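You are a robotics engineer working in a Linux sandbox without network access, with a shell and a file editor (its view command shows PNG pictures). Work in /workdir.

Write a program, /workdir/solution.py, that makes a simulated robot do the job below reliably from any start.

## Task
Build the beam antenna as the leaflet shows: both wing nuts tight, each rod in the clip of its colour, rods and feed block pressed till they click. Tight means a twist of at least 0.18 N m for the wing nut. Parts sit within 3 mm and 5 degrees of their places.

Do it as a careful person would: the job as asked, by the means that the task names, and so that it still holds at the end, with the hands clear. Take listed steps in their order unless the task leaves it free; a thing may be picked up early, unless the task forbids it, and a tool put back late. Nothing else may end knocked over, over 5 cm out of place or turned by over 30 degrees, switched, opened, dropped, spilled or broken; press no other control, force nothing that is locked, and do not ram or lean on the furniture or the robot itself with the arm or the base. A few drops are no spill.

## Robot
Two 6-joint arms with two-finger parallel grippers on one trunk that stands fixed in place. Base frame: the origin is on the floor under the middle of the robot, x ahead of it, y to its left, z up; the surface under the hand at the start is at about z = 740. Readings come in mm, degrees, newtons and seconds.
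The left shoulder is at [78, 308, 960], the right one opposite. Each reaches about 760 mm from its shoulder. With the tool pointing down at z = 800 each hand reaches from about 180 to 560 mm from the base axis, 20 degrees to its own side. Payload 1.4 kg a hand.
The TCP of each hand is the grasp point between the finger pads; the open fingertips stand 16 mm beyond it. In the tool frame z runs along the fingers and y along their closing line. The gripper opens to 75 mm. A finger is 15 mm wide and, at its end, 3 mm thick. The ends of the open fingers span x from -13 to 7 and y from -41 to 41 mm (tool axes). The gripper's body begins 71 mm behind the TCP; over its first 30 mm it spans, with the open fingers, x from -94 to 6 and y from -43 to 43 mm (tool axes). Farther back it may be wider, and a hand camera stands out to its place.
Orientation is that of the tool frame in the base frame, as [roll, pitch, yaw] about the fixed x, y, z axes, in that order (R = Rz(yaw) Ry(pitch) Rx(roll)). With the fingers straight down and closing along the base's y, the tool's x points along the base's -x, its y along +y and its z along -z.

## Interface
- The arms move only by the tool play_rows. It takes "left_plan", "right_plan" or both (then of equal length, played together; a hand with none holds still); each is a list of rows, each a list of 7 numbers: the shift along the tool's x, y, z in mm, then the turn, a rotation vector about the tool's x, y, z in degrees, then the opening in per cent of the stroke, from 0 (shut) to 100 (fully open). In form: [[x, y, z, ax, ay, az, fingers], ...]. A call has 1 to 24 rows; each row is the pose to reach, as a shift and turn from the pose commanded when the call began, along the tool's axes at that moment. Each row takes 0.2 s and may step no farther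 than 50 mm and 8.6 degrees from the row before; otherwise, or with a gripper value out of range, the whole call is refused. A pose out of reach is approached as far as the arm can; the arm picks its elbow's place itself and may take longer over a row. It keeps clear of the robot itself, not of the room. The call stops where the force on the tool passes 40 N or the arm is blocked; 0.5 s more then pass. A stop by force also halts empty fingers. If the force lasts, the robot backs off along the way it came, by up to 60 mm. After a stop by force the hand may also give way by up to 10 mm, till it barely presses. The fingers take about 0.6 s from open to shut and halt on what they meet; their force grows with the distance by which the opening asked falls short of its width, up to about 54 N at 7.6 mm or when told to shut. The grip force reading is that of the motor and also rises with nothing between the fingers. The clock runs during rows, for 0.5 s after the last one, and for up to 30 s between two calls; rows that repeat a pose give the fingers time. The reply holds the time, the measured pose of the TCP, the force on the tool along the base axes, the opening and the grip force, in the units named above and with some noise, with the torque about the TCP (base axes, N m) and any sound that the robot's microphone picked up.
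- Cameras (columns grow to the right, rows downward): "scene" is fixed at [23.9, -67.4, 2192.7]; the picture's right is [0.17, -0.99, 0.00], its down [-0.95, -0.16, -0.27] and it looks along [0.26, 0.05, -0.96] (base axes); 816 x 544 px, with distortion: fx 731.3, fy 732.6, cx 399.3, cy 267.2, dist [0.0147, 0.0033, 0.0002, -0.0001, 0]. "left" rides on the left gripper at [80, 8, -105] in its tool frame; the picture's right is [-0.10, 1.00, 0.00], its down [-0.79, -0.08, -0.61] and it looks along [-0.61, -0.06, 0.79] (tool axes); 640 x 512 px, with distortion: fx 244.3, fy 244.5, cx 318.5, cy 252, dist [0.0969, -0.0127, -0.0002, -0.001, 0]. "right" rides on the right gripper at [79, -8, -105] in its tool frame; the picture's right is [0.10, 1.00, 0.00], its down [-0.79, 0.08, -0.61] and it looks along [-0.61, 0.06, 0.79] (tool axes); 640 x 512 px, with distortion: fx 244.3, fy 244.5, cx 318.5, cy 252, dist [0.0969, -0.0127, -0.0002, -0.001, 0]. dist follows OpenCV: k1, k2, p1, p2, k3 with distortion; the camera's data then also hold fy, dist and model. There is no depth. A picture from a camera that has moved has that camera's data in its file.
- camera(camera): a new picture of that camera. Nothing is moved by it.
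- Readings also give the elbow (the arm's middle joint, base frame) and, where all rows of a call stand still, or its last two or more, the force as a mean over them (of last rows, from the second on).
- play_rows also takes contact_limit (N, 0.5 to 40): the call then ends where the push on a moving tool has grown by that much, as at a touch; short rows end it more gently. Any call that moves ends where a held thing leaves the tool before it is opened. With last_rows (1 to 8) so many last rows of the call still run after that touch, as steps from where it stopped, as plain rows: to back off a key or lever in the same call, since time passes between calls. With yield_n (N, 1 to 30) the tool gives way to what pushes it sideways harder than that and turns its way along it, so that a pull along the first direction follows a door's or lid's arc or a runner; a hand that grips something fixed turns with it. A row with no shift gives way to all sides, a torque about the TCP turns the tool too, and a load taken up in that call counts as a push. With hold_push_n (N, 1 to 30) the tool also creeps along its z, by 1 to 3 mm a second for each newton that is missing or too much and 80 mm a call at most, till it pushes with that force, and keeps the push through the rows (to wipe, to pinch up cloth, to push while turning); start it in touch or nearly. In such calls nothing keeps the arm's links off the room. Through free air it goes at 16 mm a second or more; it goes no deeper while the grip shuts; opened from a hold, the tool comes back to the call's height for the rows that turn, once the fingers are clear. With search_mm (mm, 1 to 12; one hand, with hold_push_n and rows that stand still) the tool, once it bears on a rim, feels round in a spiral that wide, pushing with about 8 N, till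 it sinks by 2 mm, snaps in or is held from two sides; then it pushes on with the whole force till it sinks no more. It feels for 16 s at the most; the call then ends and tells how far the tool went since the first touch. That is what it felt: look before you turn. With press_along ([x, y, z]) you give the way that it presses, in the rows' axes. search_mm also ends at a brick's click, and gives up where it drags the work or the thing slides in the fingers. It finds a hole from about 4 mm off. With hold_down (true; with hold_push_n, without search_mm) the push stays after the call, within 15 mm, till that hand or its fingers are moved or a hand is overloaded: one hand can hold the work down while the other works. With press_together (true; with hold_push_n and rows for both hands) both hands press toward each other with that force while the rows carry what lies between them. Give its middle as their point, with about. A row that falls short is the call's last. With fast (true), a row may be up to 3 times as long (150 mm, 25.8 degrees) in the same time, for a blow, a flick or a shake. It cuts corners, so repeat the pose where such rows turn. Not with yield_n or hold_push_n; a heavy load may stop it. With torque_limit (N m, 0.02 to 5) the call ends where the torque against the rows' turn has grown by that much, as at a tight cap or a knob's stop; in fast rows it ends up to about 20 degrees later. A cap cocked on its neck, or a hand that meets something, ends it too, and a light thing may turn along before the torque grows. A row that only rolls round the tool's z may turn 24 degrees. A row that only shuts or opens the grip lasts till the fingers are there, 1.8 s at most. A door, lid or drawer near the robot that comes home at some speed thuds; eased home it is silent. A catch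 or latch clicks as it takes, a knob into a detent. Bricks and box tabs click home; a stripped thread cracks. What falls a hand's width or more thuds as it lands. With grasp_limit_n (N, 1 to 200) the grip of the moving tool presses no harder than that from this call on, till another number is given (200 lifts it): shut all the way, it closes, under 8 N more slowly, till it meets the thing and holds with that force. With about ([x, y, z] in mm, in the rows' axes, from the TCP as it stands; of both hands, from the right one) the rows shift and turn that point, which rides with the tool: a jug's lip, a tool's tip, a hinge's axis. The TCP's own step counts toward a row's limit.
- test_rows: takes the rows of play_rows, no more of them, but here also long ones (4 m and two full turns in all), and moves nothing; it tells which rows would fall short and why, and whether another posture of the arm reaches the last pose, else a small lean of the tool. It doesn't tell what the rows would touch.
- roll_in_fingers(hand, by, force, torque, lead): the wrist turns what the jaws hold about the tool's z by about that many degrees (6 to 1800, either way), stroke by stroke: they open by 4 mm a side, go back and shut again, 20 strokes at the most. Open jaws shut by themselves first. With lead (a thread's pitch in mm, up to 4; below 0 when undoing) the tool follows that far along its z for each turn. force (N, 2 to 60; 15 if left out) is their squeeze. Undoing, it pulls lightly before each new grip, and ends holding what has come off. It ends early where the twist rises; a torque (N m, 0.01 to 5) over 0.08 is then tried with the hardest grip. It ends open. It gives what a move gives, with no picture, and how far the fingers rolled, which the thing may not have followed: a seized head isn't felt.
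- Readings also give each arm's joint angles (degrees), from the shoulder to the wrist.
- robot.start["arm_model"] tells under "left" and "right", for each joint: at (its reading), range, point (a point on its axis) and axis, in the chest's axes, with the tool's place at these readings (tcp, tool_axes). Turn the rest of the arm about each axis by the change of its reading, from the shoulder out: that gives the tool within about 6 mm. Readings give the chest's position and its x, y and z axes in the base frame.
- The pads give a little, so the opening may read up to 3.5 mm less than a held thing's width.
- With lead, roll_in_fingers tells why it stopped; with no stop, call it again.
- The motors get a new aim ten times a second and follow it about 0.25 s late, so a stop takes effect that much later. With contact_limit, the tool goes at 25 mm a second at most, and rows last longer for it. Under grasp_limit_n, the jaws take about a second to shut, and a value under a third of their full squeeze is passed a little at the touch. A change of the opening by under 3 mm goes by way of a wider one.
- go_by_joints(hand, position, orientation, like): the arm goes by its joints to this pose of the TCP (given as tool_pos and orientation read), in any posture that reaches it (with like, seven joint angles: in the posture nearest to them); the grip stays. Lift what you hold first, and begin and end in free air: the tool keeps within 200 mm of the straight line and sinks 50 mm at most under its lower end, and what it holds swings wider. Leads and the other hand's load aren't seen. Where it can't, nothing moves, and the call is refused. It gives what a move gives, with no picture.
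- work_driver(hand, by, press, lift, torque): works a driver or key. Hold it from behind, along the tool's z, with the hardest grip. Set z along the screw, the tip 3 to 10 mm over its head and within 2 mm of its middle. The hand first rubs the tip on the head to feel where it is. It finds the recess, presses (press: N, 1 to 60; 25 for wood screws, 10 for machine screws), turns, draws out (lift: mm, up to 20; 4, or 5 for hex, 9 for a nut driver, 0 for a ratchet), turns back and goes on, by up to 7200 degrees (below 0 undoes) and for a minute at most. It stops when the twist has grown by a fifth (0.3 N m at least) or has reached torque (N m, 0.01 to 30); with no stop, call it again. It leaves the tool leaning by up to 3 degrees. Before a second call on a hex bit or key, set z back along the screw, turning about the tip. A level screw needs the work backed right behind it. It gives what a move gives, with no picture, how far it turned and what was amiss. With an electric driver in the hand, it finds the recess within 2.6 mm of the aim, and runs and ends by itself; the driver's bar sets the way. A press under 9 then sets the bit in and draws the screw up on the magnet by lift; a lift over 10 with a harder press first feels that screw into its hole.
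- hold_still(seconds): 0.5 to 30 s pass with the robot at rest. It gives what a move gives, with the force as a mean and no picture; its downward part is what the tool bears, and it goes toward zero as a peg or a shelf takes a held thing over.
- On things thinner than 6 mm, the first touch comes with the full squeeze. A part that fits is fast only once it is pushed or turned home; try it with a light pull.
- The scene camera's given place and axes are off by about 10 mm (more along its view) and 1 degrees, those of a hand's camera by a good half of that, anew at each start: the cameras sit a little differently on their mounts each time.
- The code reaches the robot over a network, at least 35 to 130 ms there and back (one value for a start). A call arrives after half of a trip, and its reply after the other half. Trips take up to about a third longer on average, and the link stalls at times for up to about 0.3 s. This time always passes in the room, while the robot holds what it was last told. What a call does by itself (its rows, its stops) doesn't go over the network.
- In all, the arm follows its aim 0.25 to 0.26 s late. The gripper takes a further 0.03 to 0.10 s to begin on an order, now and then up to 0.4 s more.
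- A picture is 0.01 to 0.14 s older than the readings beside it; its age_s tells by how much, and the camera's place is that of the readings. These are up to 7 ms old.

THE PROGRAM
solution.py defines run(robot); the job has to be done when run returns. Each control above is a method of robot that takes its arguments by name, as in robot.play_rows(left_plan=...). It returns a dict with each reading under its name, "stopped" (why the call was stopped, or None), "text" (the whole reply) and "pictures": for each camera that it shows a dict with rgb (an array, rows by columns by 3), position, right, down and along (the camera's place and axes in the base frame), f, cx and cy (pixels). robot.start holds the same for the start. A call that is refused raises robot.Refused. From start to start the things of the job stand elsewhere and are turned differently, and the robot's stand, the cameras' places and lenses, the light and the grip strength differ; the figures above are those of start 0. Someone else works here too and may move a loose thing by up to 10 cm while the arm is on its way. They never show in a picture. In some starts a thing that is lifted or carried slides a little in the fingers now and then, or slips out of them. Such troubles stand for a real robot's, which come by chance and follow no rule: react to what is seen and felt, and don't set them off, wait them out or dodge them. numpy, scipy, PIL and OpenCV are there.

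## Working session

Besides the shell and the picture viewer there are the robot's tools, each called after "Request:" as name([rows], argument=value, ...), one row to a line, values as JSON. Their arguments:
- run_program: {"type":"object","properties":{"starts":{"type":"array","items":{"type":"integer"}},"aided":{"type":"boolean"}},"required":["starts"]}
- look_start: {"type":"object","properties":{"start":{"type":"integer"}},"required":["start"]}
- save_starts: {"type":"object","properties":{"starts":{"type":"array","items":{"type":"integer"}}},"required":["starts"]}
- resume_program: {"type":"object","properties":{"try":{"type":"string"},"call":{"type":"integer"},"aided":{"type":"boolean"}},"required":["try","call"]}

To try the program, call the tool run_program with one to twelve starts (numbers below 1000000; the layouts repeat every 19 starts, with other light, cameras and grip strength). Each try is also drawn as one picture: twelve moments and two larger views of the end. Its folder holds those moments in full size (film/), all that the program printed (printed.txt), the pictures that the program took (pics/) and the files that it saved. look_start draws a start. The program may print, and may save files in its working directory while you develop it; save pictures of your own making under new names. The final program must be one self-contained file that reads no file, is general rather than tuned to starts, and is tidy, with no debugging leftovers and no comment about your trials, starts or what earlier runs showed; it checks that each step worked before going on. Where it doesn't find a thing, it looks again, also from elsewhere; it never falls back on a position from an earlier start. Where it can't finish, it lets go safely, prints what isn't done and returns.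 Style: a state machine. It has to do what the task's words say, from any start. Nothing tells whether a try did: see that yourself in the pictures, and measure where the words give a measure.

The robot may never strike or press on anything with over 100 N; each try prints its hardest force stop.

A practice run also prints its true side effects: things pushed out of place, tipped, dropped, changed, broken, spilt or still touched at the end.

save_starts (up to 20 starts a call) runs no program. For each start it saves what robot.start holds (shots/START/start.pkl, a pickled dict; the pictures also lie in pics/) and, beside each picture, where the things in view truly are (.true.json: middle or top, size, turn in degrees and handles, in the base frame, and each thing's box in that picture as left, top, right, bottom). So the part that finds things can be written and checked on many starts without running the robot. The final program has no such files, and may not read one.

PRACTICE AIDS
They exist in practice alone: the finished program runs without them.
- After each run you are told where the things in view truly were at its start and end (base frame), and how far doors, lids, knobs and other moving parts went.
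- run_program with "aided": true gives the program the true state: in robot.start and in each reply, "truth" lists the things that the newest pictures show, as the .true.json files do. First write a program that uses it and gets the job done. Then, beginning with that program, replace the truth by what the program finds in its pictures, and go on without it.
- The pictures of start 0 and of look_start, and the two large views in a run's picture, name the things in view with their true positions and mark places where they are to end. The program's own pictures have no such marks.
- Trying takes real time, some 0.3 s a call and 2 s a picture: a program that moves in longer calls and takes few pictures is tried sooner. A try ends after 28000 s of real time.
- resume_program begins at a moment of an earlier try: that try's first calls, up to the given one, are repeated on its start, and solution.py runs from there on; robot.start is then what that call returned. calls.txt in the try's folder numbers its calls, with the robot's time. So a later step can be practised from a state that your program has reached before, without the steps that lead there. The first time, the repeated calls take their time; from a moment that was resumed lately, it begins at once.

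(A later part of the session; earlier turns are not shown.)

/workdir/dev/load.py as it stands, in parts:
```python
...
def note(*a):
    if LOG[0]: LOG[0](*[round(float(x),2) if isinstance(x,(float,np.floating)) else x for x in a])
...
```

View /workdir/v/s.png

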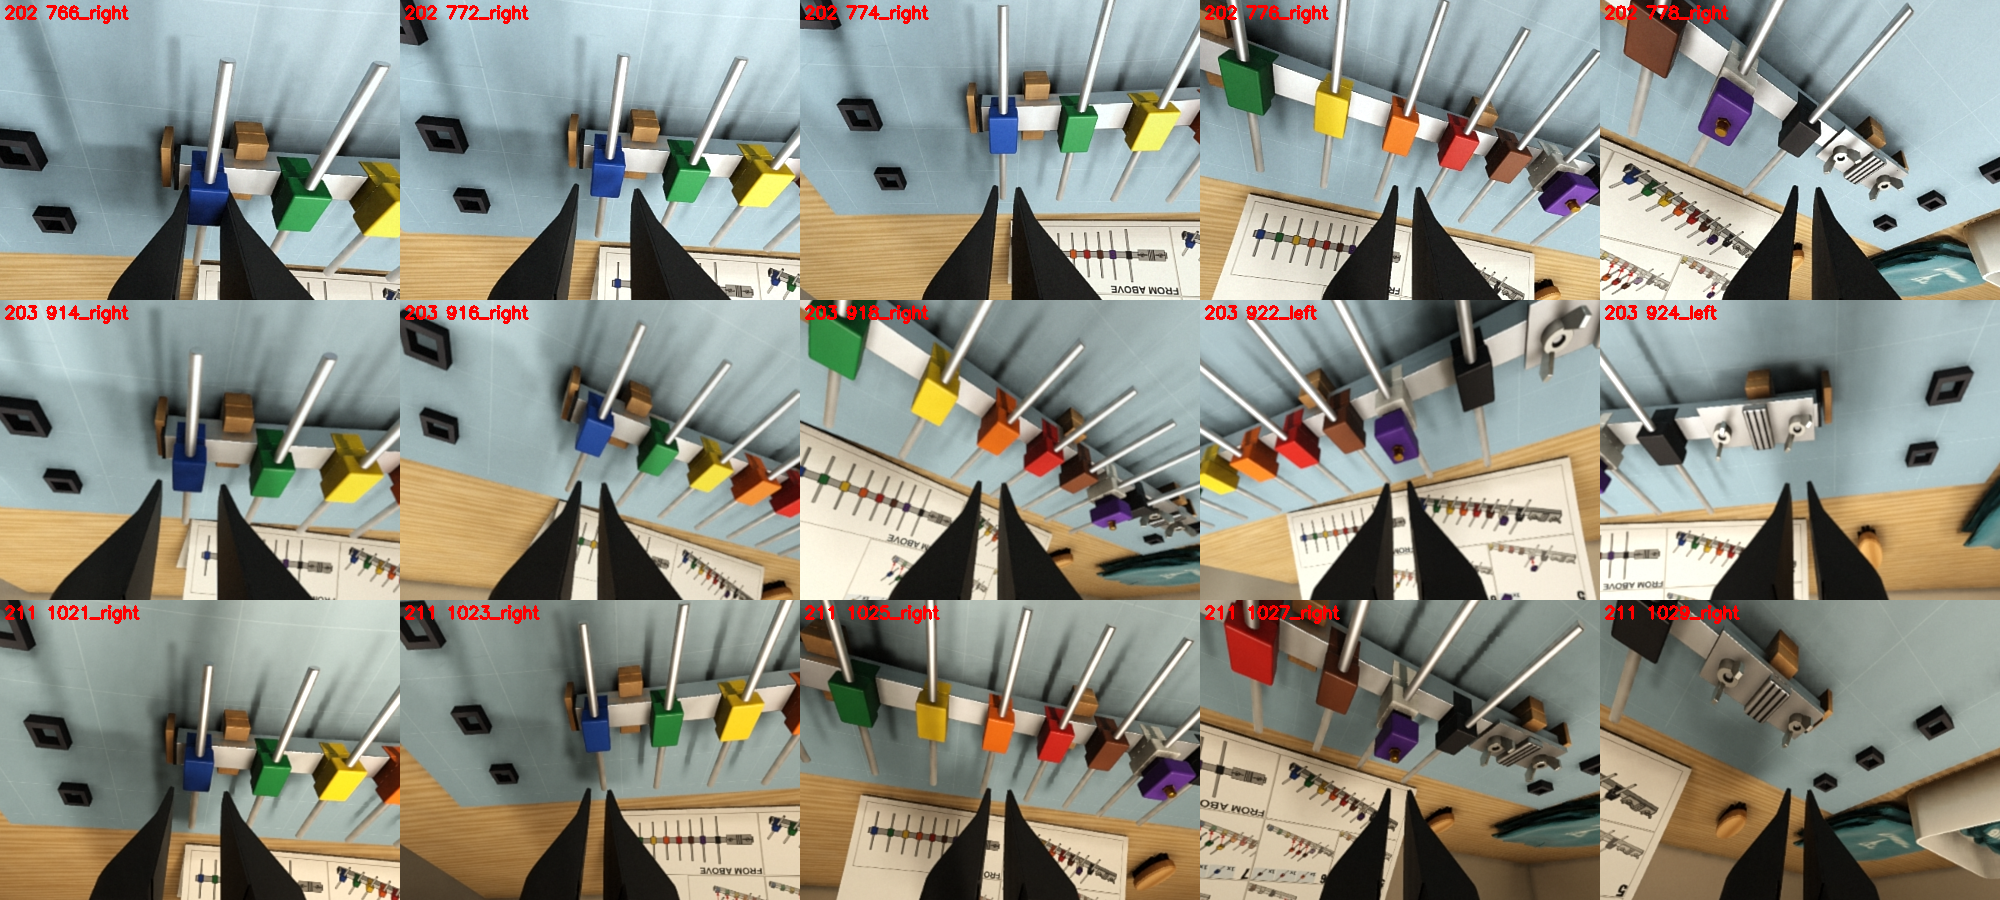

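```bash
cd /workdir; cmp solution.py runs/039_start200/solution.py && cmp solution.py runs/038_start84/solution.py && echo "identical to the tested file"; wc -l solution.py; grep -c "note(\|open(\|pickle\|truth" solution.py; tail -3 solution.py
```

```text
identical to the tested file
2856 solution.py
0

def run(robot):
    Builder(robot).run()
```

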